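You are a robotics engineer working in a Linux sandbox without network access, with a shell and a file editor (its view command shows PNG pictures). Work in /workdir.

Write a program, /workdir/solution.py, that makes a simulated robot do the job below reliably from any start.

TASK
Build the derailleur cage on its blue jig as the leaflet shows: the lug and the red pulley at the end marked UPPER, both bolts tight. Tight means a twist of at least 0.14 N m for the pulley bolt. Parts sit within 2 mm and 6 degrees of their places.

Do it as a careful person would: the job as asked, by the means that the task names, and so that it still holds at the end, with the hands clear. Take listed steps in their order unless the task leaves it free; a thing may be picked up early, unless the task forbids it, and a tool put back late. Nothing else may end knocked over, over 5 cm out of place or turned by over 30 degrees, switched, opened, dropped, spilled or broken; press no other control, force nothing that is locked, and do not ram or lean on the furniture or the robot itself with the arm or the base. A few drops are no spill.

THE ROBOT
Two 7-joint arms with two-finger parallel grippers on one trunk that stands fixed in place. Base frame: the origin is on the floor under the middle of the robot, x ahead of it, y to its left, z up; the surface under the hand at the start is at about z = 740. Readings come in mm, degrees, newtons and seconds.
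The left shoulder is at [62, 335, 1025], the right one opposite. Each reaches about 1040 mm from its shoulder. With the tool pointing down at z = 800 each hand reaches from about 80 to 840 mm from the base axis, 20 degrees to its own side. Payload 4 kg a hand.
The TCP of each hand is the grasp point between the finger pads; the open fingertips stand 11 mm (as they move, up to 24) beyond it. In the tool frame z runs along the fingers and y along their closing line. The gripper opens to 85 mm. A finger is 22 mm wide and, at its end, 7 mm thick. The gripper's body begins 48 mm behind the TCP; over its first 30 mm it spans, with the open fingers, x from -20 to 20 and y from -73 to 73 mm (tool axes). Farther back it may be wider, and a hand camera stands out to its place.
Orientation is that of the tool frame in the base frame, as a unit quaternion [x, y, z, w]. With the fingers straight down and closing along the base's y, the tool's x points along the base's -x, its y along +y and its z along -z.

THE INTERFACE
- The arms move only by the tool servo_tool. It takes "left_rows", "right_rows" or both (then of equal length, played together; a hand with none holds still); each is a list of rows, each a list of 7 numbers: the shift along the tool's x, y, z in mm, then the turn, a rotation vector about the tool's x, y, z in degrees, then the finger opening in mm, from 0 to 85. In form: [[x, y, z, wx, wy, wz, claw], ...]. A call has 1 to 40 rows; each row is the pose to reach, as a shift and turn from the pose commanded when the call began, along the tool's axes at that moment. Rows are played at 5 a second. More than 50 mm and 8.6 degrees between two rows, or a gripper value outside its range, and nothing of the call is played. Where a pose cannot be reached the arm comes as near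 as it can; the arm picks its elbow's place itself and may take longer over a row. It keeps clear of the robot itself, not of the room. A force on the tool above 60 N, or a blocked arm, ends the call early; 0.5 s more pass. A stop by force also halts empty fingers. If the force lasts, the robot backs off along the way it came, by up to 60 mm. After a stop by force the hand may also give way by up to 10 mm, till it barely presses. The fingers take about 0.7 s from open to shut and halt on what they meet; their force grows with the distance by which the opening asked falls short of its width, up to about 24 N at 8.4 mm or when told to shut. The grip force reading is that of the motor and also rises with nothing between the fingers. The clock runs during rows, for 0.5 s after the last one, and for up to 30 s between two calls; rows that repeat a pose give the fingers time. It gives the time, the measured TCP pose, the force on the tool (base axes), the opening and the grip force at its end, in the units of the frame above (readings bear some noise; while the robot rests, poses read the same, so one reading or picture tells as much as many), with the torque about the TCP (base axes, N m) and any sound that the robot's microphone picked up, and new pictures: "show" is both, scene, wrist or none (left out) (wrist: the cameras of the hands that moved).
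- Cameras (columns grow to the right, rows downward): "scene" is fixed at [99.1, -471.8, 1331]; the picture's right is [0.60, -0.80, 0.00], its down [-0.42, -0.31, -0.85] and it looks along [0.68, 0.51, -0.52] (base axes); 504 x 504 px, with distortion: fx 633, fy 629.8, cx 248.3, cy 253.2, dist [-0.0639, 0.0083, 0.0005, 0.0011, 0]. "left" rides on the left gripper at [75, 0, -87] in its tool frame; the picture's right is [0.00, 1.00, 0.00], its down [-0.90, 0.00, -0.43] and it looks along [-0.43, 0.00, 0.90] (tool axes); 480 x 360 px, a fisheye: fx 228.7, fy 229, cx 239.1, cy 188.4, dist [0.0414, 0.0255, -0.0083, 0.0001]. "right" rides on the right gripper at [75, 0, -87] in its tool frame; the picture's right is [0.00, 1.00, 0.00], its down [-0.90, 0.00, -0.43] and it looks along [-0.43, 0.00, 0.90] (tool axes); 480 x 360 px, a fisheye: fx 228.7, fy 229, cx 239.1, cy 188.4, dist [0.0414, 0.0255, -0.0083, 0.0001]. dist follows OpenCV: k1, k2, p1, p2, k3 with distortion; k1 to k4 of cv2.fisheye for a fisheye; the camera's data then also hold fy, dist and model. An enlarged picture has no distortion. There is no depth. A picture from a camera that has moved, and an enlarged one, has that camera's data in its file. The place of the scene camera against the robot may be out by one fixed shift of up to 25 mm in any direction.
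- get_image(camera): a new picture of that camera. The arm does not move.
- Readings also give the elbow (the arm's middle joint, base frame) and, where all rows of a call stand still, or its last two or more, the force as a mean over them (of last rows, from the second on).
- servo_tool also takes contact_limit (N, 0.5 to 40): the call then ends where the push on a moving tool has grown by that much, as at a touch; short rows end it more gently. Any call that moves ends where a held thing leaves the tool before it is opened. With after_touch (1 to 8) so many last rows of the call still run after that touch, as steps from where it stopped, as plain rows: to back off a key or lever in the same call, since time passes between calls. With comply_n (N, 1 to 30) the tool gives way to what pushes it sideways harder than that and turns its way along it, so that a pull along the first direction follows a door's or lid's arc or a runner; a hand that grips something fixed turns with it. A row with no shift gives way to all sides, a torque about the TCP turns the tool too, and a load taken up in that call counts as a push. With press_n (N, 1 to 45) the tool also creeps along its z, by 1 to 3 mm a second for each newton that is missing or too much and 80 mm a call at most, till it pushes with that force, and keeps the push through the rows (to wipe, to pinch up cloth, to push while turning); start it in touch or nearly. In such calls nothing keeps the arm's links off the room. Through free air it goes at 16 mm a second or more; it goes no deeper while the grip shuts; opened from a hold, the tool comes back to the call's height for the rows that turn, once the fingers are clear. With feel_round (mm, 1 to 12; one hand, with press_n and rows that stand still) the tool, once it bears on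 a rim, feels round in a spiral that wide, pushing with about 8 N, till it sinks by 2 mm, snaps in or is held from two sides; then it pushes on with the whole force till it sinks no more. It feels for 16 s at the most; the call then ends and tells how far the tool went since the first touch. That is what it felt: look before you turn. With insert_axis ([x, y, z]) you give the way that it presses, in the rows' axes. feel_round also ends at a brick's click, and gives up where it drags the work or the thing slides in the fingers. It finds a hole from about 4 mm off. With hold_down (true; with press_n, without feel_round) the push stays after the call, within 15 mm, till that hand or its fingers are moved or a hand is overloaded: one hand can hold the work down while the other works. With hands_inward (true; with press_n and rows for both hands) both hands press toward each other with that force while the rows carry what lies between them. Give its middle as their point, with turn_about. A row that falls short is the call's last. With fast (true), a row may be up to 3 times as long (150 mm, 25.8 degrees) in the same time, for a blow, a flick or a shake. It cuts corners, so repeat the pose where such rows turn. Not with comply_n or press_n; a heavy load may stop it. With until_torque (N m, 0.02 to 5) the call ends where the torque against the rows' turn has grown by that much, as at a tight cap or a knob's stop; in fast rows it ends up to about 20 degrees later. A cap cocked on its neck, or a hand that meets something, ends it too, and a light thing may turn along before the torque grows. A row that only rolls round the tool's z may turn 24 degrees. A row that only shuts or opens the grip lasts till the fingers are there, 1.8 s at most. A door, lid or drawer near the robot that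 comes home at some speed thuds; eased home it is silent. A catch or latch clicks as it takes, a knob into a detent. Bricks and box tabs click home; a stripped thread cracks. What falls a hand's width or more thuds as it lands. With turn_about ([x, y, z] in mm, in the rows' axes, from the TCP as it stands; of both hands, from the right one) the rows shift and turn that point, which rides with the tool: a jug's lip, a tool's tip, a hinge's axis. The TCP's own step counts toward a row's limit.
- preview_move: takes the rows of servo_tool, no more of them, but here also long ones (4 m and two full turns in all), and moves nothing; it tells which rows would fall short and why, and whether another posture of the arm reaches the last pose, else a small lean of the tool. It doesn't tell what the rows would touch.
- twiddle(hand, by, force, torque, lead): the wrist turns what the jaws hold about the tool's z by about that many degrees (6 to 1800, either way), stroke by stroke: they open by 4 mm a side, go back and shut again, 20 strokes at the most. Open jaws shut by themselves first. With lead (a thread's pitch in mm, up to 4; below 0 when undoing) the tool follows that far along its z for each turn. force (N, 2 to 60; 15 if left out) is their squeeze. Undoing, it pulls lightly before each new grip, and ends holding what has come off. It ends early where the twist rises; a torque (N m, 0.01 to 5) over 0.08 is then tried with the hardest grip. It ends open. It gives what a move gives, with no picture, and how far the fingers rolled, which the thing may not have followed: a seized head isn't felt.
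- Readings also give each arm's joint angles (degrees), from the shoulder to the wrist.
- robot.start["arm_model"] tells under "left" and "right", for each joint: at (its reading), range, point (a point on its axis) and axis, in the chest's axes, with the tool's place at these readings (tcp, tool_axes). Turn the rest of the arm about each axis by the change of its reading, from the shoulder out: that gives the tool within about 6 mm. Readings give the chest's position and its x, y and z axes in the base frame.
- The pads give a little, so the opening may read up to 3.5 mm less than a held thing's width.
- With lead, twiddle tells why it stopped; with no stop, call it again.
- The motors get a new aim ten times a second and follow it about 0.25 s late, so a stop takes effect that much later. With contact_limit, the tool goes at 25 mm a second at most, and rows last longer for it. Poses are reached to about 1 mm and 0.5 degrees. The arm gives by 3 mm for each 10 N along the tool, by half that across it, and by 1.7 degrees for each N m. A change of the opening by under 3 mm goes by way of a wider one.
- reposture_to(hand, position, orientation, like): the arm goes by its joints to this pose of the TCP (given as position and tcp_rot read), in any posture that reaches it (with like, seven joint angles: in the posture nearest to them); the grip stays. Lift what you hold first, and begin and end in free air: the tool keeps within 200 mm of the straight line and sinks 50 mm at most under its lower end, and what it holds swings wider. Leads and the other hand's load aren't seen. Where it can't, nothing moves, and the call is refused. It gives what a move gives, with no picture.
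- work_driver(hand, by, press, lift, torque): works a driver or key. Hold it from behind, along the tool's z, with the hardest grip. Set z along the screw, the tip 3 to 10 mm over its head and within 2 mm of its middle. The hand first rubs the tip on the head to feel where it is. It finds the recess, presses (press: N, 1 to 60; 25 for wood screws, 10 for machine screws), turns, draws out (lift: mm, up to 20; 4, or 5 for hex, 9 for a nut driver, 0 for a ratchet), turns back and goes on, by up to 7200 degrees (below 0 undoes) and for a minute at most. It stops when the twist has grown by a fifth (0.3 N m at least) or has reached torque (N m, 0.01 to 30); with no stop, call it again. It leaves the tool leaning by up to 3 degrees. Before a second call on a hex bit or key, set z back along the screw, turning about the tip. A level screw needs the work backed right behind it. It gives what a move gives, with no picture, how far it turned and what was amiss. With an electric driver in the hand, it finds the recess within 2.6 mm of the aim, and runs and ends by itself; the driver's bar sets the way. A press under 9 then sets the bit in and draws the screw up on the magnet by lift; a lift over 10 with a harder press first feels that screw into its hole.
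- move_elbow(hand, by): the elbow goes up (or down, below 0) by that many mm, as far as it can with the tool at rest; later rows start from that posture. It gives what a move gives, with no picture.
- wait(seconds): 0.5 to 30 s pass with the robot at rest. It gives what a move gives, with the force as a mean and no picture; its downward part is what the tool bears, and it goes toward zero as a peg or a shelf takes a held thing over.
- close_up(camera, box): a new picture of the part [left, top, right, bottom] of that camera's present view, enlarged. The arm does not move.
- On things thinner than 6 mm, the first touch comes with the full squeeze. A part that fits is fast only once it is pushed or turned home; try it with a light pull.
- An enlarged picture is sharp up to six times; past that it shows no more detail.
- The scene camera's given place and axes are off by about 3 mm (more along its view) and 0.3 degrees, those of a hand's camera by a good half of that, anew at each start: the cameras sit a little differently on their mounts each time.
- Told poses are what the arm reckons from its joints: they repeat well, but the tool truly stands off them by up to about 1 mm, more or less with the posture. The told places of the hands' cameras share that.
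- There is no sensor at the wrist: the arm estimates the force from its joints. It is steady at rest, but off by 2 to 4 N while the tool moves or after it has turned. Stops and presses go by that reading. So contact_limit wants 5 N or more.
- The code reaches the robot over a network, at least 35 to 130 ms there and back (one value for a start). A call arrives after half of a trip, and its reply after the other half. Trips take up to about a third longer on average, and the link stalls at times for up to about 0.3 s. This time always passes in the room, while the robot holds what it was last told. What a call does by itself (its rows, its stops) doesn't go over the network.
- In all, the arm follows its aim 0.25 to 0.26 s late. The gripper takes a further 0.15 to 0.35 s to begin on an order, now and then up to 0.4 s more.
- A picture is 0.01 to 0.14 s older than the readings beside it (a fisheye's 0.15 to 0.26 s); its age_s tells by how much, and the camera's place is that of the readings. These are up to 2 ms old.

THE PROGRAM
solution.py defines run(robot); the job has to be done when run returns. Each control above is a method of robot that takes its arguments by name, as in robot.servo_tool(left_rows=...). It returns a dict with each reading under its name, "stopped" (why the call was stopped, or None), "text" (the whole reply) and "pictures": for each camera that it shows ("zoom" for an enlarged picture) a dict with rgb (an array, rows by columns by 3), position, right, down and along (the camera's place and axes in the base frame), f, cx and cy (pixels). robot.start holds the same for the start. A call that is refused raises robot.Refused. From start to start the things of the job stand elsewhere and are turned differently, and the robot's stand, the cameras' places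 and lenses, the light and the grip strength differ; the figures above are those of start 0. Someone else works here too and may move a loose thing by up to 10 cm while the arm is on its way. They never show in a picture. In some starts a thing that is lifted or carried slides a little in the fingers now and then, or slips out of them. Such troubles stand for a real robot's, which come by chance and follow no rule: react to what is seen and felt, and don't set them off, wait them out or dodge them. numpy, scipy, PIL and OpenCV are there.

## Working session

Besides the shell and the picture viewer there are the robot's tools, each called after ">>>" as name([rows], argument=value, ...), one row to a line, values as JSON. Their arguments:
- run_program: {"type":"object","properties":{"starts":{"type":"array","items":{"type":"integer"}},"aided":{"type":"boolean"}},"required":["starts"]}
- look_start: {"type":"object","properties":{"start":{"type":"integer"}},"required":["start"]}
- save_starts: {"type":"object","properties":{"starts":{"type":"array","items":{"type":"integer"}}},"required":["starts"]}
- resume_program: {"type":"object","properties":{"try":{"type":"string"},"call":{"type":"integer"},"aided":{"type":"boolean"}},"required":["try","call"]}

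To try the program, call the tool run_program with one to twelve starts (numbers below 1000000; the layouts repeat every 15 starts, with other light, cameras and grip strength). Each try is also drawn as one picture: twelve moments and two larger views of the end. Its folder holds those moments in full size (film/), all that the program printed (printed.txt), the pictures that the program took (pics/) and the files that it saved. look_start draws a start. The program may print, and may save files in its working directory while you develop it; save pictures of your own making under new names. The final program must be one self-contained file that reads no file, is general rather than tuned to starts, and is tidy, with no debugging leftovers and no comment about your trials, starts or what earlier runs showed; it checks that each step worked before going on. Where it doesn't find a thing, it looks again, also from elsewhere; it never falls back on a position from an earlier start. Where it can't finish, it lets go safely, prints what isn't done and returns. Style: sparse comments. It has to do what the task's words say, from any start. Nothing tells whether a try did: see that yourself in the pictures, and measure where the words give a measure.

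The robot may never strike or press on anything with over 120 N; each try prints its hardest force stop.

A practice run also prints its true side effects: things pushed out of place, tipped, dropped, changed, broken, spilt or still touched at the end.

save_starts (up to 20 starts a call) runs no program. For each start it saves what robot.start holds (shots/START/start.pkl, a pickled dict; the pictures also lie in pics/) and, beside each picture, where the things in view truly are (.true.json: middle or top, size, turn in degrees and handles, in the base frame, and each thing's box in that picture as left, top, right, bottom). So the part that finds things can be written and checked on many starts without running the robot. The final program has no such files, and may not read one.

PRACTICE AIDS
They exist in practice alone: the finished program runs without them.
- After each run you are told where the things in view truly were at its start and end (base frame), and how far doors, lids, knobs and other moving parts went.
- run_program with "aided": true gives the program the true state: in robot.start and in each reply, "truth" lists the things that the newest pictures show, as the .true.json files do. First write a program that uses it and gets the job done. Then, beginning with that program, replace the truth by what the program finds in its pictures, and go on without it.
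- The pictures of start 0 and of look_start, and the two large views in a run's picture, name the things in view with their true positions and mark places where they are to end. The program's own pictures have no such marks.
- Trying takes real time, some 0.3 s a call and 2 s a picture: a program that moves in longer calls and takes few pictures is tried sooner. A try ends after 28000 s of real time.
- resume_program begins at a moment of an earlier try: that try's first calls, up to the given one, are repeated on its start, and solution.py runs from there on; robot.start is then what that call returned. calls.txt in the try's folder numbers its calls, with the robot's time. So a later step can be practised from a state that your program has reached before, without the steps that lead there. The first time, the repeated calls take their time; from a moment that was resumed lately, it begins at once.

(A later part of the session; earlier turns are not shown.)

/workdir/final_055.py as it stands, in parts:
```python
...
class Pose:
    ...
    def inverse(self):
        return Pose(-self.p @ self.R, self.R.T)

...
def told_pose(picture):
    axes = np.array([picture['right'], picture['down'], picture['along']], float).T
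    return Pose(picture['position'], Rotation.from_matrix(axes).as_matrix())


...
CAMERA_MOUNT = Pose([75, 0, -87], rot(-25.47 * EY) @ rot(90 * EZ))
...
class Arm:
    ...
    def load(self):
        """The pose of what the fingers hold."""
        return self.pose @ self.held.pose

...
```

>>> run_program(starts=[124,125,126,127,128,129,130,133,134,135,137,138], aided=false)

```text
start 124: the program ran to its end; ended at 1070 s after 608 calls; force stops 0; side effects: none; picture: runs/055_start124/film.png
truly, at the start (base frame, mm): outer cage plate middle [601.0, 214.0, 767.0], turned -90.0 degrees; inner cage plate middle [688.0, 215.0, 761.0], turned -94.0 degrees; upper pulley middle [658.0, -115.0, 762.0], turned -90.0 degrees; pulley bush middle [610.0, -137.0, 750.0], turned 91.0 degrees; dust shield middle [576.0, -98.0, 761.0], turned -90.0 degrees; dust shield middle [576.0, -174.0, 761.0], turned -90.0 degrees; lower pulley middle [658.0, -193.0, 762.0], turned -90.0 degrees; pulley bush middle [604.0, -172.0, 750.0], turned 116.0 degrees; dust shield middle [576.0, -136.0, 761.0], turned -90.0 degrees; dust shield middle [582.0, -246.0, 741.0], turned -91.0 degrees; pulley bolt middle [783.0, -42.0, 747.0], turned -128.0 degrees; pulley bolt middle [774.0, -109.0, 747.0], turned -40.0 degrees; nineteen tooth sprocket middle [578.0, -356.0, 788.0], turned 90.0 degrees; hex driver middle [718.0, -203.0, 815.0], turned -90.0 degrees; seventeen tooth sprocket middle [633.0, -356.0, 784.0], turned 90.0 degrees; twenty-five tooth sprocket middle [687.0, -357.0, 801.0], turned 90.0 degrees
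truly, at the end (base frame, mm): outer cage plate middle [641.0, 34.0, 781.0], turned -90.0 degrees; inner cage plate middle [638.0, 30.0, 787.0], turned -90.0 degrees; upper pulley middle [638.0, 76.0, 781.0], turned -67.0 degrees; pulley bush middle [637.0, -16.0, 781.0], turned 179.0 degrees; dust shield middle [637.0, -16.0, 778.0], turned -93.0 degrees; dust shield middle [638.0, 76.0, 778.0], turned -74.0 degrees; lower pulley middle [637.0, -15.0, 781.0], turned 28.0 degrees; pulley bush middle [638.0, 76.0, 781.0], turned 85.0 degrees; dust shield middle [638.0, 76.0, 785.0], turned -75.0 degrees; dust shield middle [637.0, -16.0, 785.0], turned 163.0 degrees; pulley bolt middle [638.0, 76.0, 787.0], turned -127.0 degrees; pulley bolt middle [637.0, -16.0, 787.0], turned -40.0 degrees; fifteen tooth sprocket middle [578.0, -472.0, 780.0], turned 90.0 degrees; nineteen tooth sprocket middle [578.0, -356.0, 788.0], turned 90.0 degrees; twenty-one tooth sprocket middle [633.0, -472.0, 793.0], turned 90.0 degrees; seventeen tooth sprocket middle [633.0, -356.0, 784.0], turned 90.0 degrees
Setback: the fingers missed the dust shield.
The cage is built and both bolts are tight.

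start 125: the program ran to its end; ended at 1038 s after 496 calls; force stops 0; side effects: none; picture: runs/055_start125/film.png
truly, at the start (base frame, mm): outer cage plate middle [601.0, 214.0, 767.0], turned -90.0 degrees; inner cage plate middle [709.0, 219.0, 761.0], turned -91.0 degrees; upper pulley middle [658.0, -115.0, 762.0], turned -90.0 degrees; pulley bush middle [611.0, -127.0, 750.0], turned -92.0 degrees; dust shield middle [576.0, -98.0, 761.0], turned -90.0 degrees; dust shield middle [576.0, -174.0, 761.0], turned -90.0 degrees; lower pulley middle [658.0, -193.0, 762.0], turned -90.0 degrees; pulley bush middle [608.0, -161.0, 750.0], turned -88.0 degrees; dust shield middle [576.0, -136.0, 761.0], turned -94.0 degrees; dust shield middle [607.0, -218.0, 749.0], turned -87.0 degrees; pulley bolt middle [802.0, -32.0, 747.0], turned 22.0 degrees; pulley bolt middle [809.0, -121.0, 747.0], turned 97.0 degrees; nineteen tooth sprocket middle [578.0, -356.0, 788.0], turned 90.0 degrees; hex driver middle [718.0, -203.0, 815.0], turned -90.0 degrees; seventeen tooth sprocket middle [633.0, -356.0, 784.0], turned 90.0 degrees; twenty-five tooth sprocket middle [687.0, -357.0, 801.0], turned 90.0 degrees
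truly, at the end (base frame, mm): outer cage plate middle [641.0, 35.0, 781.0], turned -91.0 degrees; inner cage plate middle [638.0, 30.0, 787.0], turned -90.0 degrees; upper pulley middle [639.0, 76.0, 781.0], turned -66.0 degrees; dust shield middle [638.0, -16.0, 778.0], turned -94.0 degrees; dust shield middle [638.0, 76.0, 778.0], turned -75.0 degrees; lower pulley middle [637.0, -16.0, 781.0], turned 27.0 degrees; pulley bush middle [638.0, 76.0, 781.0], turned -75.0 degrees; dust shield middle [638.0, 76.0, 785.0], turned -79.0 degrees; dust shield middle [638.0, -15.0, 785.0], turned 17.0 degrees; pulley bolt middle [638.0, 76.0, 787.0], turned 6.0 degrees; pulley bolt middle [637.0, -16.0, 787.0], turned 129.0 degrees; fifteen tooth sprocket middle [578.0, -472.0, 780.0], turned 90.0 degrees; nineteen tooth sprocket middle [578.0, -356.0, 788.0], turned 90.0 degrees; twenty-one tooth sprocket middle [633.0, -472.0, 793.0], turned 90.0 degrees; seventeen tooth sprocket middle [633.0, -356.0, 784.0], turned 90.0 degrees; twenty-three tooth sprocket middle [688.0, -472.0, 797.0], turned 90.0 degrees
Setback: the fingers missed the dust shield.
Setback: the fingers missed the dust shield.
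The cage is built and both bolts are tight.

start 126: the program ran to its end; ended at 987 s after 483 calls; force stops 0; side effects: none; picture: runs/055_start126/film.png
truly, at the start (base frame, mm): outer cage plate middle [601.0, 164.0, 767.0], turned -90.0 degrees; inner cage plate middle [690.0, 167.0, 761.0], turned -93.0 degrees; upper pulley middle [658.0, -165.0, 762.0], turned -90.0 degrees; pulley bush middle [610.0, -165.0, 762.0], turned -90.0 degrees; dust shield middle [576.0, -148.0, 761.0], turned -90.0 degrees; dust shield middle [576.0, -224.0, 761.0], turned -90.0 degrees; lower pulley middle [658.0, -243.0, 762.0], turned -90.0 degrees; pulley bush middle [610.0, -245.0, 762.0], turned -90.0 degrees; dust shield middle [576.0, -186.0, 761.0], turned -90.0 degrees; dust shield middle [579.0, -273.0, 756.0], turned -96.0 degrees; pulley bolt middle [734.0, -80.0, 747.0], turned -23.0 degrees; pulley bolt middle [801.0, -179.0, 747.0], turned 130.0 degrees; nineteen tooth sprocket middle [578.0, -406.0, 788.0], turned 90.0 degrees; hex driver middle [718.0, -253.0, 815.0], turned -90.0 degrees; seventeen tooth sprocket middle [633.0, -406.0, 784.0], turned 90.0 degrees; twenty-five tooth sprocket middle [687.0, -407.0, 801.0], turned 90.0 degrees
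truly, at the end (base frame, mm): outer cage plate middle [641.0, -15.0, 781.0], turned -91.0 degrees; inner cage plate middle [638.0, -19.0, 787.0], turned -91.0 degrees; upper pulley middle [639.0, 26.0, 781.0], turned -51.0 degrees; pulley bush middle [639.0, 26.0, 781.0], turned -77.0 degrees; dust shield middle [639.0, 26.0, 785.0], turned -76.0 degrees; dust shield middle [639.0, 26.0, 778.0], turned -73.0 degrees; lower pulley middle [638.0, -66.0, 781.0], turned 26.0 degrees; pulley bush middle [638.0, -65.0, 781.0], turned -91.0 degrees; dust shield middle [637.0, -65.0, 778.0], turned -74.0 degrees; pulley bolt middle [639.0, 26.0, 787.0], turned -23.0 degrees; pulley bolt middle [637.0, -66.0, 787.0], turned 160.0 degrees; fifteen tooth sprocket middle [578.0, -522.0, 780.0], turned 90.0 degrees; nineteen tooth sprocket middle [578.0, -406.0, 788.0], turned 90.0 degrees; twenty-one tooth sprocket middle [633.0, -522.0, 793.0], turned 90.0 degrees; seventeen tooth sprocket middle [633.0, -406.0, 784.0], turned 90.0 degrees; twenty-three tooth sprocket middle [688.0, -522.0, 797.0], turned 90.0 degrees
The cage is built and both bolts are tight.

start 127: the program ran to its end; ended at 981 s after 503 calls; force stops 0; side effects: none; picture: runs/055_start127/film.png
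truly, at the start (base frame, mm): outer cage plate middle [601.0, 214.0, 767.0], turned -90.0 degrees; inner cage plate middle [693.0, 215.0, 761.0], turned -90.0 degrees; upper pulley middle [658.0, -115.0, 762.0], turned -90.0 degrees; pulley bush middle [711.0, -111.0, 750.0], turned -90.0 degrees; dust shield middle [576.0, -98.0, 761.0], turned -90.0 degrees; dust shield middle [576.0, -174.0, 761.0], turned -90.0 degrees; lower pulley middle [658.0, -193.0, 762.0], turned -90.0 degrees; pulley bush middle [610.0, -195.0, 762.0], turned -90.0 degrees; dust shield middle [576.0, -136.0, 761.0], turned -90.0 degrees; dust shield middle [576.0, -212.0, 761.0], turned -90.0 degrees; pulley bolt middle [806.0, -116.0, 747.0], turned 100.0 degrees; nineteen tooth sprocket middle [578.0, -356.0, 788.0], turned 90.0 degrees; seventeen tooth sprocket middle [633.0, -356.0, 784.0], turned 90.0 degrees; twenty-five tooth sprocket middle [687.0, -357.0, 801.0], turned 90.0 degrees; hex driver middle [718.0, -203.0, 815.0], turned -90.0 degrees; fifteen tooth sprocket middle [578.0, -472.0, 780.0], turned 90.0 degrees
truly, at the end (base frame, mm): outer cage plate middle [641.0, 35.0, 781.0], turned -90.0 degrees; inner cage plate middle [639.0, 30.0, 787.0], turned -90.0 degrees; upper pulley middle [637.0, 76.0, 781.0], turned -65.0 degrees; pulley bush middle [638.0, -16.0, 781.0], turned -118.0 degrees; dust shield middle [637.0, 76.0, 785.0], turned -89.0 degrees; dust shield middle [638.0, -16.0, 778.0], turned -73.0 degrees; lower pulley middle [638.0, -16.0, 781.0], turned 17.0 degrees; pulley bush middle [637.0, 76.0, 781.0], turned -89.0 degrees; dust shield middle [638.0, -16.0, 785.0], turned -73.0 degrees; dust shield middle [638.0, 76.0, 778.0], turned -72.0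 degrees; pulley bolt middle [638.0, 76.0, 787.0], turned 105.0 degrees; pulley bolt middle [639.0, -16.0, 787.0], turned 116.0 degrees; fifteen tooth sprocket middle [578.0, -472.0, 780.0], turned 90.0 degrees; nineteen tooth sprocket middle [578.0, -356.0, 788.0], turned 90.0 degrees; twenty-one tooth sprocket middle [633.0, -472.0, 793.0], turned 90.0 degrees; seventeen tooth sprocket middle [633.0, -356.0, 784.0], turned 90.0 degrees
The cage is built and both bolts are tight.

start 128: the program ran to its end; ended at 1083 s after 512 calls; force stops 0; side effects: none; picture: runs/055_start128/film.png
truly, at the start (base frame, mm): outer cage plate middle [651.0, 214.0, 767.0], turned -90.0 degrees; inner cage plate middle [743.0, 215.0, 761.0], turned -90.0 degrees; upper pulley middle [708.0, -115.0, 762.0], turned -90.0 degrees; pulley bush middle [659.0, -100.0, 750.0], turned -84.0 degrees; dust shield middle [626.0, -98.0, 761.0], turned -90.0 degrees; dust shield middle [626.0, -174.0, 761.0], turned -90.0 degrees; lower pulley middle [708.0, -193.0, 762.0], turned -90.0 degrees; pulley bush middle [660.0, -195.0, 762.0], turned -90.0 degrees; dust shield middle [643.0, -132.0, 749.0], turned -91.0 degrees; dust shield middle [626.0, -212.0, 761.0], turned -90.0 degrees; pulley bolt middle [756.0, -108.0, 755.0], turned 179.0 degrees; pulley bolt middle [775.0, -152.0, 755.0], turned 146.0 degrees; nineteen tooth sprocket middle [628.0, -356.0, 788.0], turned 90.0 degrees; hex driver middle [768.0, -203.0, 815.0], turned -90.0 degrees; seventeen tooth sprocket middle [683.0, -356.0, 784.0], turned 90.0 degrees; twenty-five tooth sprocket middle [737.0, -357.0, 801.0], turned 90.0 degrees
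truly, at the end (base frame, mm): outer cage plate middle [691.0, 35.0, 781.0], turned -90.0 degrees; inner cage plate middle [688.0, 30.0, 787.0], turned -90.0 degrees; upper pulley middle [687.0, 76.0, 781.0], turned -68.0 degrees; pulley bush middle [688.0, -16.0, 781.0], turned -118.0 degrees; dust shield middle [688.0, 77.0, 778.0], turned -89.0 degrees; dust shield middle [688.0, -16.0, 778.0], turned -77.0 degrees; lower pulley middle [688.0, -16.0, 781.0], turned 13.0 degrees; pulley bush middle [688.0, 76.0, 781.0], turned -60.0 degrees; dust shield middle [688.0, -16.0, 785.0], turned -110.0 degrees; dust shield middle [688.0, 76.0, 785.0], turned -73.0 degrees; pulley bolt middle [688.0, 76.0, 787.0], turned 179.0 degrees; pulley bolt middle [688.0, -16.0, 787.0], turned 162.0 degrees; fifteen tooth sprocket middle [628.0, -472.0, 780.0], turned 90.0 degrees; nineteen tooth sprocket middle [628.0, -356.0, 788.0], turned 90.0 degrees; twenty-one tooth sprocket middle [683.0, -472.0, 793.0], turned 90.0 degrees; seventeen tooth sprocket middle [683.0, -356.0, 784.0], turned 90.0 degrees
Setback: the fingers missed the dust shield.
The cage is built and both bolts are tight.

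start 129: the program ran to its end; ended at 964 s after 492 calls; force stops 0; side effects: none; picture: runs/055_start129/film.png
truly, at the start (base frame, mm): outer cage plate middle [651.0, 113.0, 767.0], turned -90.0 degrees; inner cage plate middle [738.0, 114.0, 761.0], turned -92.0 degrees; upper pulley middle [708.0, -215.0, 762.0], turned -90.0 degrees; pulley bush middle [660.0, -215.0, 762.0], turned -90.0 degrees; dust shield middle [626.0, -198.0, 761.0], turned -90.0 degrees; dust shield middle [626.0, -274.0, 761.0], turned -90.0 degrees; lower pulley middle [708.0, -293.0, 762.0], turned -90.0 degrees; pulley bush middle [660.0, -295.0, 762.0], turned -90.0 degrees; dust shield middle [626.0, -236.0, 761.0], turned -90.0 degrees; dust shield middle [626.0, -312.0, 761.0], turned -90.0 degrees; pulley bolt middle [757.0, -91.0, 747.0], turned -149.0 degrees; pulley bolt middle [757.0, -219.0, 755.0], turned -91.0 degrees; nineteen tooth sprocket middle [628.0, -457.0, 788.0], turned 90.0 degrees; seventeen tooth sprocket middle [683.0, -457.0, 784.0], turned 90.0 degrees; hex driver middle [768.0, -303.0, 815.0], turned -90.0 degrees; twenty-five tooth sprocket middle [737.0, -457.0, 801.0], turned 90.0 degrees
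truly, at the end (base frame, mm): outer cage plate middle [691.0, -65.0, 781.0], turned -91.0 degrees; inner cage plate middle [688.0, -70.0, 787.0], turned -90.0 degrees; upper pulley middle [689.0, -24.0, 781.0], turned -50.0 degrees; pulley bush middle [689.0, -24.0, 781.0], turned -73.0 degrees; dust shield middle [689.0, -24.0, 778.0], turned -73.0 degrees; dust shield middle [687.0, -116.0, 785.0], turned -76.0 degrees; lower pulley middle [687.0, -116.0, 781.0], turned 13.0 degrees; pulley bush middle [687.0, -116.0, 781.0], turned -109.0 degrees; dust shield middle [689.0, -24.0, 785.0], turned -73.0 degrees; dust shield middle [687.0, -116.0, 778.0], turned -76.0 degrees; pulley bolt middle [688.0, -24.0, 787.0], turned -133.0 degrees; pulley bolt middle [687.0, -116.0, 787.0], turned -76.0 degrees; fifteen tooth sprocket middle [628.0, -572.0, 780.0], turned 90.0 degrees; nineteen tooth sprocket middle [628.0, -457.0, 788.0], turned 90.0 degrees; twenty-one tooth sprocket middle [683.0, -572.0, 793.0], turned 90.0 degrees; seventeen tooth sprocket middle [683.0, -457.0, 784.0], turned 90.0 degrees
The cage is built and both bolts are tight.

start 130: the program ran to its end; ended at 1000 s after 505 calls; force stops 0; side effects: none; picture: runs/055_start130/film.png
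truly, at the start (base frame, mm): outer cage plate middle [601.0, 314.0, 767.0], turned -90.0 degrees; inner cage plate middle [698.0, 314.0, 761.0], turned -87.0 degrees; upper pulley middle [658.0, -15.0, 762.0], turned -90.0 degrees; pulley bush middle [610.0, -15.0, 762.0], turned -90.0 degrees; dust shield middle [576.0, 2.0, 761.0], turned -90.0 degrees; dust shield middle [576.0, -74.0, 761.0], turned -90.0 degrees; lower pulley middle [658.0, -93.0, 762.0], turned -90.0 degrees; pulley bush middle [610.0, -95.0, 762.0], turned -90.0 degrees; dust shield middle [576.0, -36.0, 761.0], turned -90.0 degrees; dust shield middle [576.0, -112.0, 761.0], turned -89.0 degrees; pulley bolt middle [740.0, 66.0, 747.0], turned -81.0 degrees; nineteen tooth sprocket middle [578.0, -256.0, 788.0], turned 90.0 degrees; seventeen tooth sprocket middle [633.0, -256.0, 784.0], turned 90.0 degrees; twenty-five tooth sprocket middle [687.0, -257.0, 801.0], turned 90.0 degrees; fifteen tooth sprocket middle [578.0, -372.0, 780.0], turned 90.0 degrees; hex driver middle [718.0, -103.0, 815.0], turned -90.0 degrees
truly, at the end (base frame, mm): outer cage plate middle [641.0, 135.0, 781.0], turned -90.0 degrees; inner cage plate middle [638.0, 130.0, 787.0], turned -90.0 degrees; upper pulley middle [637.0, 177.0, 781.0], turned -17.0 degrees; dust shield middle [638.0, 177.0, 778.0], turned -75.0 degrees; dust shield middle [638.0, 177.0, 785.0], turned -58.0 degrees; lower pulley middle [638.0, 84.0, 781.0], turned -74.0 degrees; pulley bush middle [638.0, 84.0, 781.0], turned -89.0 degrees; dust shield middle [638.0, 84.0, 778.0], turned -89.0 degrees; dust shield middle [638.0, 84.0, 785.0], turned -76.0 degrees; pulley bolt middle [638.0, 176.0, 787.0], turned -62.0 degrees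; pulley bolt middle [638.0, 84.0, 787.0], turned -41.0 degrees; fifteen tooth sprocket middle [578.0, -372.0, 780.0], turned 90.0 degrees; nineteen tooth sprocket middle [578.0, -256.0, 788.0], turned 90.0 degrees; twenty-one tooth sprocket middle [633.0, -372.0, 793.0], turned 90.0 degrees; seventeen tooth sprocket middle [633.0, -256.0, 784.0], turned 90.0 degrees; twenty-three tooth sprocket middle [688.0, -372.0, 797.0], turned 90.0 degrees
The cage is built and both bolts are tight.

start 133: the program ran to its end; ended at 1033 s after 508 calls; force stops 0; side effects: none; picture: runs/055_start133/film.png
truly, at the start (base frame, mm): outer cage plate middle [651.0, 264.0, 767.0], turned -90.0 degrees; inner cage plate middle [721.0, 266.0, 757.0], turned -90.0 degrees; upper pulley middle [708.0, -65.0, 762.0], turned -90.0 degrees; pulley bush middle [660.0, -65.0, 762.0], turned -90.0 degrees; dust shield middle [626.0, -48.0, 761.0], turned -90.0 degrees; dust shield middle [626.0, -124.0, 761.0], turned -88.0 degrees; lower pulley middle [708.0, -143.0, 762.0], turned -90.0 degrees; pulley bush middle [660.0, -145.0, 762.0], turned -90.0 degrees; dust shield middle [626.0, -86.0, 761.0], turned -90.0 degrees; dust shield middle [626.0, -162.0, 761.0], turned -86.0 degrees; pulley bolt middle [759.0, 62.0, 747.0], turned 126.0 degrees; pulley bolt middle [766.0, -2.0, 747.0], turned -118.0 degrees; nineteen tooth sprocket middle [628.0, -306.0, 788.0], turned 90.0 degrees; seventeen tooth sprocket middle [683.0, -306.0, 784.0], turned 90.0 degrees; fifteen tooth sprocket middle [628.0, -422.0, 780.0], turned 90.0 degrees; twenty-five tooth sprocket middle [737.0, -307.0, 801.0], turned 90.0 degrees
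truly, at the end (base frame, mm): outer cage plate middle [691.0, 84.0, 781.0], turned -91.0 degrees; inner cage plate middle [688.0, 80.0, 787.0], turned -91.0 degrees; upper pulley middle [689.0, 126.0, 781.0], turned -145.0 degrees; pulley bush middle [689.0, 126.0, 781.0], turned -74.0 degrees; dust shield middle [689.0, 126.0, 778.0], turned -74.0 degrees; dust shield middle [689.0, 126.0, 785.0], turned -58.0 degrees; lower pulley middle [687.0, 34.0, 781.0], turned -69.0 degrees; pulley bush middle [687.0, 34.0, 781.0], turned -89.0 degrees; dust shield middle [687.0, 34.0, 778.0], turned -89.0 degrees; dust shield middle [687.0, 34.0, 785.0], turned -77.0 degrees; pulley bolt middle [689.0, 126.0, 787.0], turned 123.0 degrees; pulley bolt middle [687.0, 34.0, 787.0], turned -116.0 degrees; fifteen tooth sprocket middle [628.0, -422.0, 780.0], turned 90.0 degrees; nineteen tooth sprocket middle [628.0, -306.0, 788.0], turned 90.0 degrees; twenty-one tooth sprocket middle [683.0, -422.0, 793.0], turned 90.0 degrees; seventeen tooth sprocket middle [683.0, -306.0, 784.0], turned 90.0 degrees
The cage is built and both bolts are tight.

start 134: the program ran to its end; ended at 1217 s after 660 calls; force stops 0; side effects: none; picture: runs/055_start134/film.png
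truly, at the start (base frame, mm): outer cage plate middle [651.0, 163.0, 767.0], turned -90.0 degrees; inner cage plate middle [719.0, 168.0, 756.0], turned -90.0 degrees; upper pulley middle [708.0, -165.0, 762.0], turned -90.0 degrees; pulley bush middle [660.0, -165.0, 762.0], turned -90.0 degrees; dust shield middle [626.0, -148.0, 761.0], turned -90.0 degrees; dust shield middle [626.0, -224.0, 761.0], turned -90.0 degrees; lower pulley middle [708.0, -243.0, 762.0], turned -90.0 degrees; pulley bush middle [660.0, -245.0, 762.0], turned -90.0 degrees; dust shield middle [626.0, -186.0, 761.0], turned -90.0 degrees; dust shield middle [626.0, -262.0, 761.0], turned -90.0 degrees; pulley bolt middle [847.0, -60.0, 747.0], turned -59.0 degrees; pulley bolt middle [813.0, -192.0, 747.0], turned -132.0 degrees; nineteen tooth sprocket middle [628.0, -407.0, 788.0], turned 90.0 degrees; seventeen tooth sprocket middle [683.0, -407.0, 784.0], turned 90.0 degrees; fifteen tooth sprocket middle [628.0, -522.0, 780.0], turned 90.0 degrees; twenty-five tooth sprocket middle [737.0, -407.0, 801.0], turned 90.0 degrees
truly, at the end (base frame, mm): outer cage plate middle [691.0, -15.0, 781.0], turned -91.0 degrees; inner cage plate middle [688.0, -20.0, 787.0], turned 89.0 degrees; upper pulley middle [689.0, 26.0, 781.0], turned -50.0 degrees; pulley bush middle [689.0, 26.0, 781.0], turned -75.0 degrees; dust shield middle [689.0, 26.0, 785.0], turned -75.0 degrees; dust shield middle [689.0, 26.0, 778.0], turned -74.0 degrees; lower pulley middle [687.0, -66.0, 781.0], turned 27.0 degrees; pulley bush middle [687.0, -66.0, 781.0], turned -92.0 degrees; dust shield middle [687.0, -66.0, 778.0], turned -73.0 degrees; dust shield middle [687.0, -66.0, 785.0], turned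 -60.0 degrees; pulley bolt middle [825.0, -279.0, 743.0], turned 49.0 degrees; fifteen tooth sprocket middle [628.0, -522.0, 780.0], turned 90.0 degrees; nineteen tooth sprocket middle [628.0, -407.0, 788.0], turned 90.0 degrees; twenty-one tooth sprocket middle [683.0, -522.0, 793.0], turned 90.0 degrees; seventeen tooth sprocket middle [683.0, -407.0, 784.0], turned 90.0 degrees; twenty-three tooth sprocket middle [738.0, -522.0, 797.0], turned 90.0 degrees
he bolt at LOWER is not fitted yet.
Setback: the right hand did not get where it was sent.
Setback: the right hand did not get where it was sent.
Setback: the right hand did not get where it was sent.
Setback: the right hand did not get where it was sent.
Setback: the right hand did not get where it was sent.
Setback: the right hand did not get where it was sent.
Setback: the right hand did not get where it was sent.
Setback: the right hand did not get where it was sent.
Setback: the right hand did not get where it was sent.
Setback: the right hand did not get where it was sent.
Setback: the right hand did not get where it was sent.
Setback: the right hand did not get where it was sent.
Setback: the right hand did not get where it was sent.
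Setback: the right hand did not get where it was sent.
Setback: the right hand did not get where it was sent.
Setback: the right hand did not get where it was sent.
Setback: the right hand did not get where it was sent.
Setback: the right hand did not get where it was sent.
Setback: the right hand did not get where it was sent.
Setback: the right hand did not get where it was sent.
Setback: the bolt at LOWER is not fitted yet.
Setback: the right hand did not get where it was sent.
Setback: the right hand did not get where it was sent.
Setback: the right hand did not get where it was sent.
Setback: the right hand did not get where it was sent.
Setback: the right hand did not get where it was sent.
Setback: the right hand did not get where it was sent.
Setback: the right hand did not get where it was sent.
Setback: the right hand did not get where it was sent.
Setback: the right hand did not get where it was sent.
Setback: the right hand did not get where it was sent.
Setback: the right hand did not get where it was sent.
Setback: the right hand did not get where it was sent.
Setback: the right hand did not get where it was sent.
Setback: the right hand did not get where it was sent.
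Setback: the right hand did not get where it was sent.
Setback: the right hand did not get where it was sent.
Setback: the right hand did not get where it was sent.
Setback: the right hand did not get where it was sent.
Setback: the right hand did not get where it was sent.
Setback: the right hand did not get where it was sent.
Setback: the bolt at LOWER is not fitted yet.
Not done: fitting the bolt at LOWER; screwing in the bolt at LOWER; tightening the bolt at LOWER; tightening the bolt at UPPER; putting the driver back; checking the cage.

start 135: the program ran to its end; ended at 1081 s after 552 calls; force stops 0; side effects: none; picture: runs/055_start135/film.png
truly, at the start (base frame, mm): outer cage plate middle [651.0, 164.0, 767.0], turned -90.0 degrees; inner cage plate middle [739.0, 167.0, 761.0], turned -95.0 degrees; upper pulley middle [708.0, -165.0, 762.0], turned -90.0 degrees; pulley bush middle [660.0, -165.0, 762.0], turned -90.0 degrees; dust shield middle [626.0, -148.0, 761.0], turned -90.0 degrees; dust shield middle [626.0, -224.0, 761.0], turned -90.0 degrees; lower pulley middle [708.0, -243.0, 762.0], turned -90.0 degrees; pulley bush middle [662.0, -192.0, 750.0], turned -94.0 degrees; dust shield middle [626.0, -186.0, 761.0], turned -90.0 degrees; dust shield middle [626.0, -262.0, 761.0], turned -90.0 degrees; pulley bolt middle [808.0, -134.0, 747.0], turned -80.0 degrees; pulley bolt middle [791.0, -205.0, 755.0], turned -70.0 degrees; nineteen tooth sprocket middle [628.0, -406.0, 788.0], turned 90.0 degrees; hex driver middle [768.0, -253.0, 815.0], turned -90.0 degrees; seventeen tooth sprocket middle [683.0, -406.0, 784.0], turned 90.0 degrees; twenty-five tooth sprocket middle [737.0, -407.0, 801.0], turned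 90.0 degrees
truly, at the end (base frame, mm): outer cage plate middle [691.0, -15.0, 781.0], turned -90.0 degrees; inner cage plate middle [688.0, -20.0, 787.0], turned -89.0 degrees; upper pulley middle [688.0, 27.0, 781.0], turned -49.0 degrees; pulley bush middle [688.0, 26.0, 781.0], turned -72.0 degrees; dust shield middle [688.0, -65.0, 778.0], turned -73.0 degrees; dust shield middle [688.0, 26.0, 785.0], turned -72.0 degrees; lower pulley middle [688.0, -66.0, 781.0], turned 27.0 degrees; pulley bush middle [688.0, -66.0, 781.0], turned -119.0 degrees; dust shield middle [688.0, 26.0, 778.0], turned -72.0 degrees; dust shield middle [688.0, -66.0, 785.0], turned -57.0 degrees; pulley bolt middle [688.0, 26.0, 787.0], turned -50.0 degrees; pulley bolt middle [688.0, -66.0, 787.0], turned 122.0 degrees; fifteen tooth sprocket middle [628.0, -522.0, 780.0], turned 90.0 degrees; nineteen tooth sprocket middle [628.0, -406.0, 788.0], turned 90.0 degrees; twenty-one tooth sprocket middle [683.0, -522.0, 793.0], turned 90.0 degrees; seventeen tooth sprocket middle [683.0, -406.0, 784.0], turned 90.0 degrees
The cage is built and both bolts are tight.

start 137: the program ran to its end; ended at 1042 s after 526 calls; force stops 0; side effects: none; picture: runs/055_start137/film.png
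truly, at the start (base frame, mm): outer cage plate middle [551.0, 164.0, 767.0], turned -90.0 degrees; inner cage plate middle [668.0, 163.0, 756.0], turned -90.0 degrees; upper pulley middle [608.0, -165.0, 762.0], turned -90.0 degrees; pulley bush middle [562.0, -177.0, 750.0], turned -92.0 degrees; dust shield middle [526.0, -148.0, 761.0], turned -90.0 degrees; dust shield middle [526.0, -224.0, 761.0], turned -90.0 degrees; lower pulley middle [608.0, -243.0, 762.0], turned -90.0 degrees; pulley bush middle [560.0, -245.0, 762.0], turned -90.0 degrees; dust shield middle [526.0, -186.0, 761.0], turned -90.0 degrees; dust shield middle [526.0, -262.0, 761.0], turned -90.0 degrees; pulley bolt middle [718.0, -55.0, 747.0], turned -84.0 degrees; pulley bolt middle [762.0, -202.0, 747.0], turned 124.0 degrees; hex driver middle [668.0, -253.0, 815.0], turned -90.0 degrees; nineteen tooth sprocket middle [528.0, -406.0, 788.0], turned 90.0 degrees; seventeen tooth sprocket middle [583.0, -406.0, 784.0], turned 90.0 degrees; twenty-five tooth sprocket middle [637.0, -407.0, 801.0], turned 90.0 degrees
truly, at the end (base frame, mm): outer cage plate middle [591.0, -15.0, 781.0], turned -90.0 degrees; inner cage plate middle [588.0, -20.0, 787.0], turned 90.0 degrees; upper pulley middle [589.0, 26.0, 781.0], turned -66.0 degrees; dust shield middle [588.0, 27.0, 785.0], turned -76.0 degrees; dust shield middle [588.0, 27.0, 778.0], turned -73.0 degrees; lower pulley middle [588.0, -66.0, 781.0], turned 27.0 degrees; pulley bush middle [588.0, 26.0, 781.0], turned -91.0 degrees; dust shield middle [588.0, -66.0, 778.0], turned -72.0 degrees; dust shield middle [588.0, -66.0, 785.0], turned -78.0 degrees; pulley bolt middle [588.0, 26.0, 787.0], turned -63.0 degrees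; pulley bolt middle [588.0, -66.0, 787.0], turned -116.0 degrees; fifteen tooth sprocket middle [528.0, -522.0, 780.0], turned 90.0 degrees; nineteen tooth sprocket middle [528.0, -406.0, 788.0], turned 90.0 degrees; twenty-one tooth sprocket middle [583.0, -522.0, 793.0], turned 90.0 degrees; seventeen tooth sprocket middle [583.0, -406.0, 784.0], turned 90.0 degrees; twenty-three tooth sprocket middle [638.0, -522.0, 797.0], turned 90.0 degrees
The cage is built and both bolts are tight.

start 138: the program ran to its end; ended at 2303 s after 1326 calls; force stops 0; side effects: none; picture: runs/055_start138/film.png
truly, at the start (base frame, mm): outer cage plate middle [651.0, 313.0, 767.0], turned -90.0 degrees; inner cage plate middle [730.0, 314.0, 761.0], turned -94.0 degrees; upper pulley middle [708.0, -15.0, 762.0], turned -90.0 degrees; pulley bush middle [660.0, -15.0, 762.0], turned -90.0 degrees; dust shield middle [626.0, 2.0, 761.0], turned -90.0 degrees; dust shield middle [626.0, -74.0, 761.0], turned -90.0 degrees; lower pulley middle [708.0, -93.0, 762.0], turned -90.0 degrees; pulley bush middle [660.0, -95.0, 762.0], turned -90.0 degrees; dust shield middle [626.0, -36.0, 761.0], turned -90.0 degrees; dust shield middle [626.0, -112.0, 761.0], turned -90.0 degrees; pulley bolt middle [840.0, 62.0, 747.0], turned -108.0 degrees; pulley bolt middle [816.0, -48.0, 747.0], turned 10.0 degrees; nineteen tooth sprocket middle [628.0, -257.0, 788.0], turned 90.0 degrees; seventeen tooth sprocket middle [683.0, -257.0, 784.0], turned 90.0 degrees; fifteen tooth sprocket middle [628.0, -372.0, 780.0], turned 90.0 degrees; hex driver middle [768.0, -103.0, 815.0], turned -90.0 degrees
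truly, at the end (base frame, mm): outer cage plate middle [691.0, 134.0, 781.0], turned -91.0 degrees; inner cage plate middle [688.0, 130.0, 787.0], turned 89.0 degrees; upper pulley middle [689.0, 176.0, 781.0], turned -15.0 degrees; pulley bush middle [689.0, 176.0, 781.0], turned -71.0 degrees; dust shield middle [689.0, 176.0, 778.0], turned -71.0 degrees; dust shield middle [689.0, 176.0, 785.0], turned -74.0 degrees; lower pulley middle [688.0, 83.0, 781.0], turned -70.0 degrees; pulley bush middle [688.0, 84.0, 781.0], turned -75.0 degrees; dust shield middle [688.0, 84.0, 778.0], turned -75.0 degrees; dust shield middle [687.0, 84.0, 785.0], turned -61.0 degrees; pulley bolt middle [689.0, 176.0, 787.0], turned -109.0 degrees; pulley bolt middle [688.0, 84.0, 787.0], turned 48.0 degrees; fifteen tooth sprocket middle [628.0, -372.0, 780.0], turned 90.0 degrees; nineteen tooth sprocket middle [628.0, -257.0, 788.0], turned 90.0 degrees; twenty-one tooth sprocket middle [683.0, -372.0, 793.0], turned 90.0 degrees; seventeen tooth sprocket middle [683.0, -257.0, 784.0], turned 90.0 degrees
Setback: the bolt is not where it was seen.
Setback: the bolt lay where the fingers could not take it.
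Setback: the bolt lay where the fingers could not take it.
Setback: the bolt lay where the fingers could not take it.
Setback: the bolt lay where the fingers could not take it.
Setback: the bolt lay where the fingers could not take it.
Setback: the bolt lay where the fingers could not take it.
Setback: the bolt lay where the fingers could not take it.
Setback: the bolt lay where the fingers could not take it.
Setback: the bolt lay where the fingers could not take it.
Setback: the bolt lay where the fingers could not take it.
Setback: the bolt lay where the fingers could not take it.
Setback: the bolt lay where the fingers could not take it.
Setback: the bolt lay where the fingers could not take it.
Setback: the bolt is not where it was seen.
Setback: the bolt lay where the fingers could not take it.
Setback: the bolt lay where the fingers could not take it.
Setback: the bolt lay where the fingers could not take it.
Setback: the bolt is not where it was seen.
Setback: the bolt at LOWER is not fitted yet.
Setback: the bolt lay where the fingers could not take it.
Setback: the bolt lay where the fingers could not take it.
Setback: the bolt lay where the fingers could not take it.
The cage is built and both bolts are tight.
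```

```bash
cd /workdir; uniq -c runs/055_start134/printed.txt | head -20; ls runs/055_start134 runs/055_start134/pics | tail -15; awk 'NR>=425 && NR<=470' runs/055_start134/calls.txt | cut -c1-260; wc -l runs/055_start134/calls.txt
```

```text
      1 Setback: the bolt is not where it was seen.
     19 Setback: the right hand did not get where it was sent.
      1 Setback: the bolt at LOWER is not fitted yet.
     20 Setback: the right hand did not get where it was sent.
      1 Setback: the bolt at LOWER is not fitted yet.
     20 Setback: the right hand did not get where it was sent.
      1 Setback: the bolt at LOWER is not fitted yet.
      1 Not done: fitting the bolt at LOWER; screwing in the bolt at LOWER; tightening the bolt at LOWER; tightening the bolt at UPPER; putting the driver back; checking the cage.
678_zoom.png
683_zoom.json
683_zoom.png
688_zoom.json
688_zoom.png
693_zoom.json
693_zoom.png
698_zoom.json
698_zoom.png
703_zoom.json
703_zoom.png
708_zoom.json
708_zoom.png
714_zoom.json
714_zoom.png
425 767.4 s servo_tool
426 767.5 s close_up
427 770.0 s servo_tool
428 771.5 s servo_tool
429 774.2 s servo_tool
430 776.9 s servo_tool
431 777.0 s close_up
432 779.5 s servo_tool
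433 781.1 s servo_tool
434 783.8 s servo_tool
435 786.4 s servo_tool
436 786.5 s close_up
437 789.1 s servo_tool
438 790.6 s servo_tool
439 793.4 s servo_tool
440 795.8 s servo_tool
441 795.9 s close_up
442 798.6 s servo_tool
443 800.1 s servo_tool
444 802.9 s servo_tool
445 805.5 s servo_tool
446 805.6 s close_up
447 808.3 s servo_tool
448 809.8 s servo_tool
449 812.5 s servo_tool
450 815.0 s servo_tool
451 815.1 s close_up
452 817.6 s servo_tool
453 819.0 s servo_tool
454 821.8 s servo_tool
455 824.2 s servo_tool
456 824.3 s close_up
457 826.9 s servo_tool
458 828.4 s servo_tool
459 831.2 s servo_tool
460 833.6 s servo_tool
461 833.7 s close_up
462 836.3 s servo_tool
463 838.0 s servo_tool
464 840.9 s servo_tool
465 843.4 s servo_tool
466 843.5 s close_up
467 846.0 s servo_tool
468 847.4 s servo_tool
469 850.2 s servo_tool
470 852.5 s servo_tool
660 runs/055_start134/calls.txt
```

View /workdir/runs/055_start134/film.png

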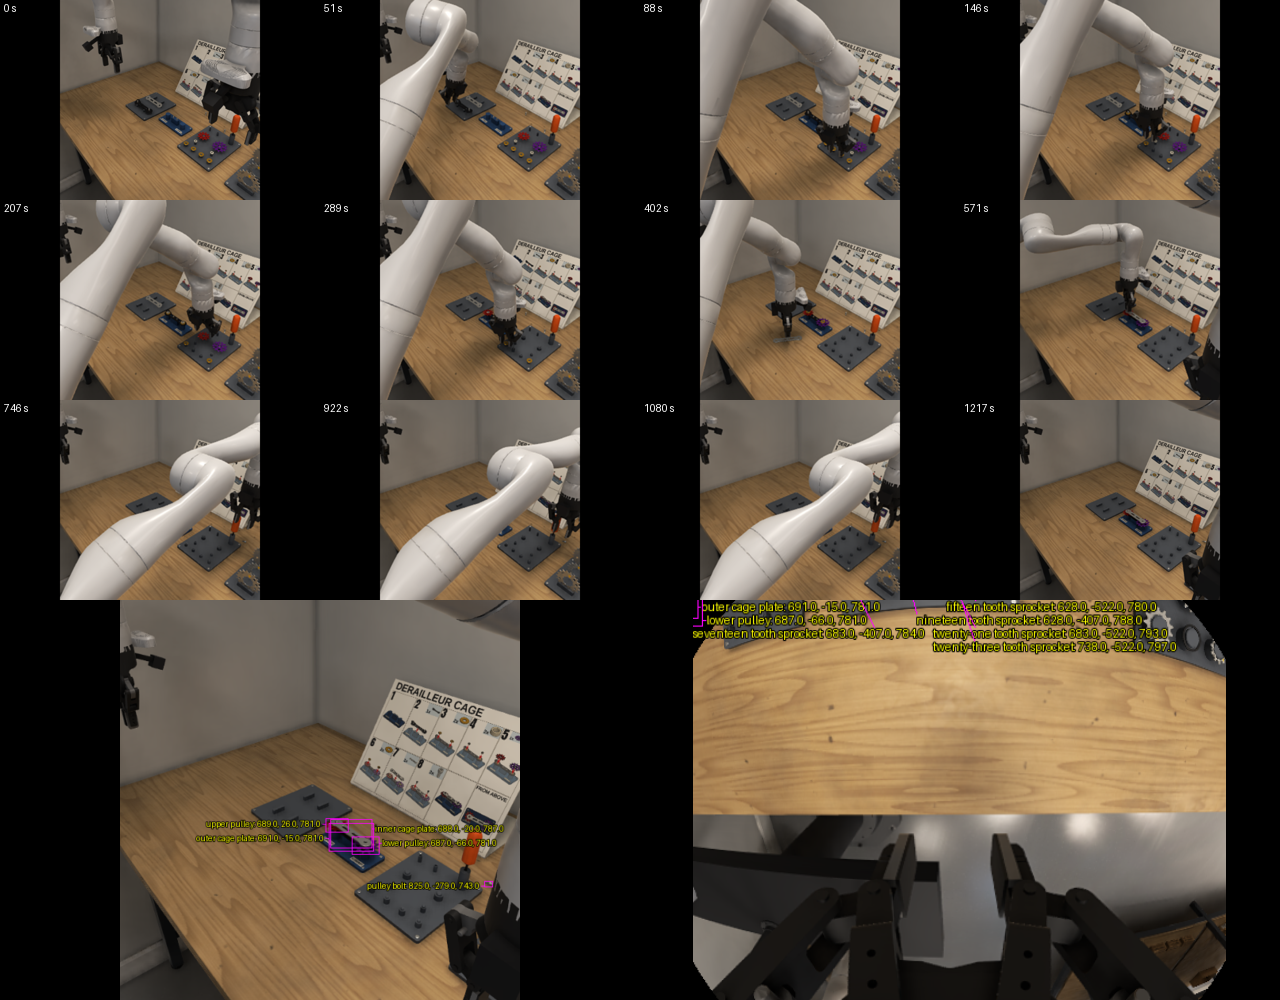

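```bash
cd /workdir && ls -t dev | head -30; grep -l 'fitted\[' dev/*.py; sed -n 352,424p runs/055_start134/calls.txt | awk '{printf "%s:%s:%s ", $1,$2,substr($4,1,5)}'; echo; python - <<'EOF'
import json,glob
from final_055 import *
np.set_printoptions(precision=1,suppress=True)
for f in sorted(glob.glob('runs/055_start134/pics/*_zoom.json')):
    n=int(f.split('/')[-1][:3])
    if 350<n<450:
        d=json.load(open(f)); d=d.get('camera',d) if isinstance(d.get('camera'),dict) else d
        h=told_pose(d)@CAMERA_MOUNT.inverse()
        print(n,told_pose(d).p,end='; ')
EOF
```

```text
e25.py
e24.py
t22.py
t21.py
t20.py
t26.py
t25.py
t24.py
t23.py
ov.py
e23.py
t19.py
t18.py
t17.py
t16.py
e22.py
e21.py
r.py
t13.py
t11.py
t4.py
t15.py
t14.py
e20.py
t12.py
lying.pkl
e19.py
bs.py
pa.py
h.py
dev/e23.py
dev/e24.py
dev/e25.py
dev/h.py
dev/m1.py
dev/r.py
dev/r1.py
dev/t11.py
dev/t3.py
dev/t4.py
352:644.3:close 353:644.4:close 354:647.0:servo 355:647.1:close 356:647.2:close 357:647.3:close 358:647.4:close 359:647.5:close 360:647.6:close 361:647.6:close 362:647.7:close 363:647.8:close 364:647.9:close 365:653.7:servo 366:653.8:close 367:656.3:servo 368:657.9:servo 369:660.7:servo 370:663.4:servo 371:663.4:close 372:666.0:servo 373:667.5:servo 374:670.3:servo 375:672.9:servo 376:672.9:close 377:675.6:servo 378:677.0:servo 379:679.8:servo 380:682.3:servo 381:682.4:close 382:684.9:servo 383:686.4:servo 384:689.1:servo 385:691.7:servo 386:691.8:close 387:694.3:servo 388:695.8:servo 389:698.5:servo 390:701.0:servo 391:701.1:close 392:703.6:servo 393:705.1:servo 394:707.9:servo 395:710.6:servo 396:710.7:close 397:713.2:servo 398:714.6:servo 399:717.5:servo 400:720.0:servo 401:720.1:close 402:722.7:servo 403:724.1:servo 404:727.0:servo 405:729.5:servo 406:729.6:close 407:732.2:servo 408:733.6:servo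 409:736.4:servo 410:738.9:servo 411:739.0:close 412:741.6:servo 413:743.1:servo 414:745.9:servo 415:748.4:servo 416:748.5:close 417:751.0:servo 418:752.5:servo 419:755.4:servo 420:758.0:servo 421:758.1:close 422:760.6:servo 423:762.1:servo 424:764.9:servo 
379 [704.8  18.4 962.6]; 381 [754.2  -5.5 937.3]; 385 [ 755.2 -134.4  938.6]; 387 [ 832.6 -211.9  913.1]; 390 [ 762.7 -261.4 1040.1]; 391 [ 762.7 -261.4 1040.1]; 392 [ 762.7 -261.4 1040.1]; 393 [ 762.7 -261.3 1040.1]; 394 [ 762.7 -261.3 1040.1]; 395 [ 762.7 -261.3 1040.2]; 396 [ 762.7 -261.3 1040.2]; 397 [ 762.7 -261.3 1040.2]; 398 [ 762.7 -261.3 1040.2]; 399 [ 762.7 -261.3 1040.2]; 401 [ 722.9 -111.5 1039.8]; 402 [ 722.9 -111.5 1039.9]; 403 [ 722.9 -111.5 1039.9]; 404 [ 722.9 -111.5 1040. ]; 405 [ 722.9 -111.5 1040. ]; 406 [ 722.9 -111.5 1040. ]; 407 [ 722.9 -111.5 1040. ]; 408 [ 722.9 -111.5 1040.1]; 409 [ 722.9 -111.5 1040.1]; 410 [ 722.9 -111.5 1040.1]; 412 [ 786.4 -283.6  951.4]; 417 [ 786.8 -284.4  952.3]; 423 [ 786.5 -284.2  950.9]; 428 [ 786.3 -284.5  951.1]; 433 [ 786.  -283.3  951.9]; 438 [ 787.1 -283.7  951.3]; 444 [ 787.1 -284.2  951. ]; 449 [ 786.9 -283.5  951.1]; 
```

```bash
cd /workdir && for f in $(ls -t dev/*.py | head -4); do echo "== $f"; head -40 $f; done
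```

```text
== dev/e25.py
_dd=draw_driver;SL=[20,30,42]
def draw_driver(cell,arm):
    if SL:
        s=SL.pop();note('slide',s)
        def mv(*g,**k):
            del arm.move
            arm.grip(34,34);arm.shift(s*EZ,step=8);arm.grip(0,0);return arm.move(*g,**k)
        arm.move=mv
    try:_dd(cell,arm)
    finally:note('drawn',arm.force,arm.opening)
def run(robot):
    robot=Counted(robot);cell=Cell(robot);cell.find_bench();B=cell.bench
    B.parts_tray = fit_slab(cell.survey(B.parts_tray((30, 15, 0)), [PURPLE]), tray_outline, B.parts_tray);B.place_fixtures()
    for st in STEPS[10:]:B.fitted[st]=Part(st.kind,B.seat(st))
    print(succeeds(robot,return_driver,cell))
    print(succeeds(robot,return_driver,cell))
    quiet()
_run=run
def run(robot):
    try:_run(robot)
    except Exception:
        import traceback;print(traceback.format_exc());quiet()
== dev/e24.py
def run(robot):
    robot=Counted(robot);cell=Cell(robot);cell.find_bench();B=cell.bench
    B.parts_tray = fit_slab(cell.survey(B.parts_tray((30, 15, 0)), [PURPLE]), tray_outline, B.parts_tray);B.place_fixtures()
    for st in STEPS[10:]:B.fitted[st]=Part(st.kind,B.seat(st))
    arm=take_driver(cell)
    h=arm.held.pose;g=Pose(h(HANDLE_GRIP*EZ))
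    arm.held.pose=g@Pose(R=rot(12*arm.side*EY))@g.inverse()@h.shifted(6*EZ)
    print(succeeds(robot,return_driver,cell))
    arm=take_driver(cell)
    empty_hands(cell)
    quiet()
_run=run
def run(robot):
    try:_run(robot)
    except Exception:
        import traceback;print(traceback.format_exc());quiet()
== dev/t22.py
exec(open('dev/lib.py').read())
import json
ims=[]
for n in (471,477,502,547,553,567,621,551,475):
    b=f'runs/051_start93/pics/{n}_zoom';j=json.load(open(b+'.json'));j['rgb']=cv2.imread(b+'.png')[...,::-1].copy()
    v=View(j);g=Pose(v.on_plane(v.size/2,807));p=find_bit(v,g,level(heading(g.p-v.pose.p)))
    ims.append(overlay(v,bit_outline,p or g,r=25,n=170,text=f'{n} {p is not None}'))
tile(ims,9)
== dev/t21.py
exec(open('dev/lib.py').read())
import json,time
from multiprocessing import Pool
cv2.setNumThreads(1)
L=[]
def note(*a):L.append(a)
def one(run):
    out=[]
    for d in load(run):
        if d['tag']!='bit':continue
        v,f=d['views'][0],d['fit']
        g=Pose(v.on_plane(v.size/2,f.p[2]))
        t=time.time();p=find_bit(v,g,level(heading(g.p-v.pose.p)));t=time.time()-t
        a=L[-1];q=p or Pose(g.p+a[1])
        out.append((run,d['n'],round(gap(q.p,f.p),1),round(d['score'],2),round(a[3],2),round(a[4]),round(a[2],1),round(t,1),overlay(v,bit_outline,q,r=25,n=160,text=f"{run[-2:]} {d['n']} {a[3]:.2f} {a[4]:.0f}")))
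    return out
runs=[r.split('/')[-1] for p in sys.argv[1:] for r in sorted(glob.glob('runs/'+p))]
R=sum(Pool(4).map(one,runs),[])
print(len(R),'time',np.mean([r[7] for r in R]),'len',np.percentile([r[5] for r in R],[0,2,10,50]),'score',np.percentile([r[4] for r in R],[0,2,10,50]),'gap',np.percentile([r[2] for r in R],[50,90,95]))
bad=[r for r in R if r[2]>.4 or r[4]<.55 or r[5]<14]
print([(r[0][-2:],r[1],r[2]) for r in bad])
if bad:tile([r[8] for r in bad[:40]],10)
```

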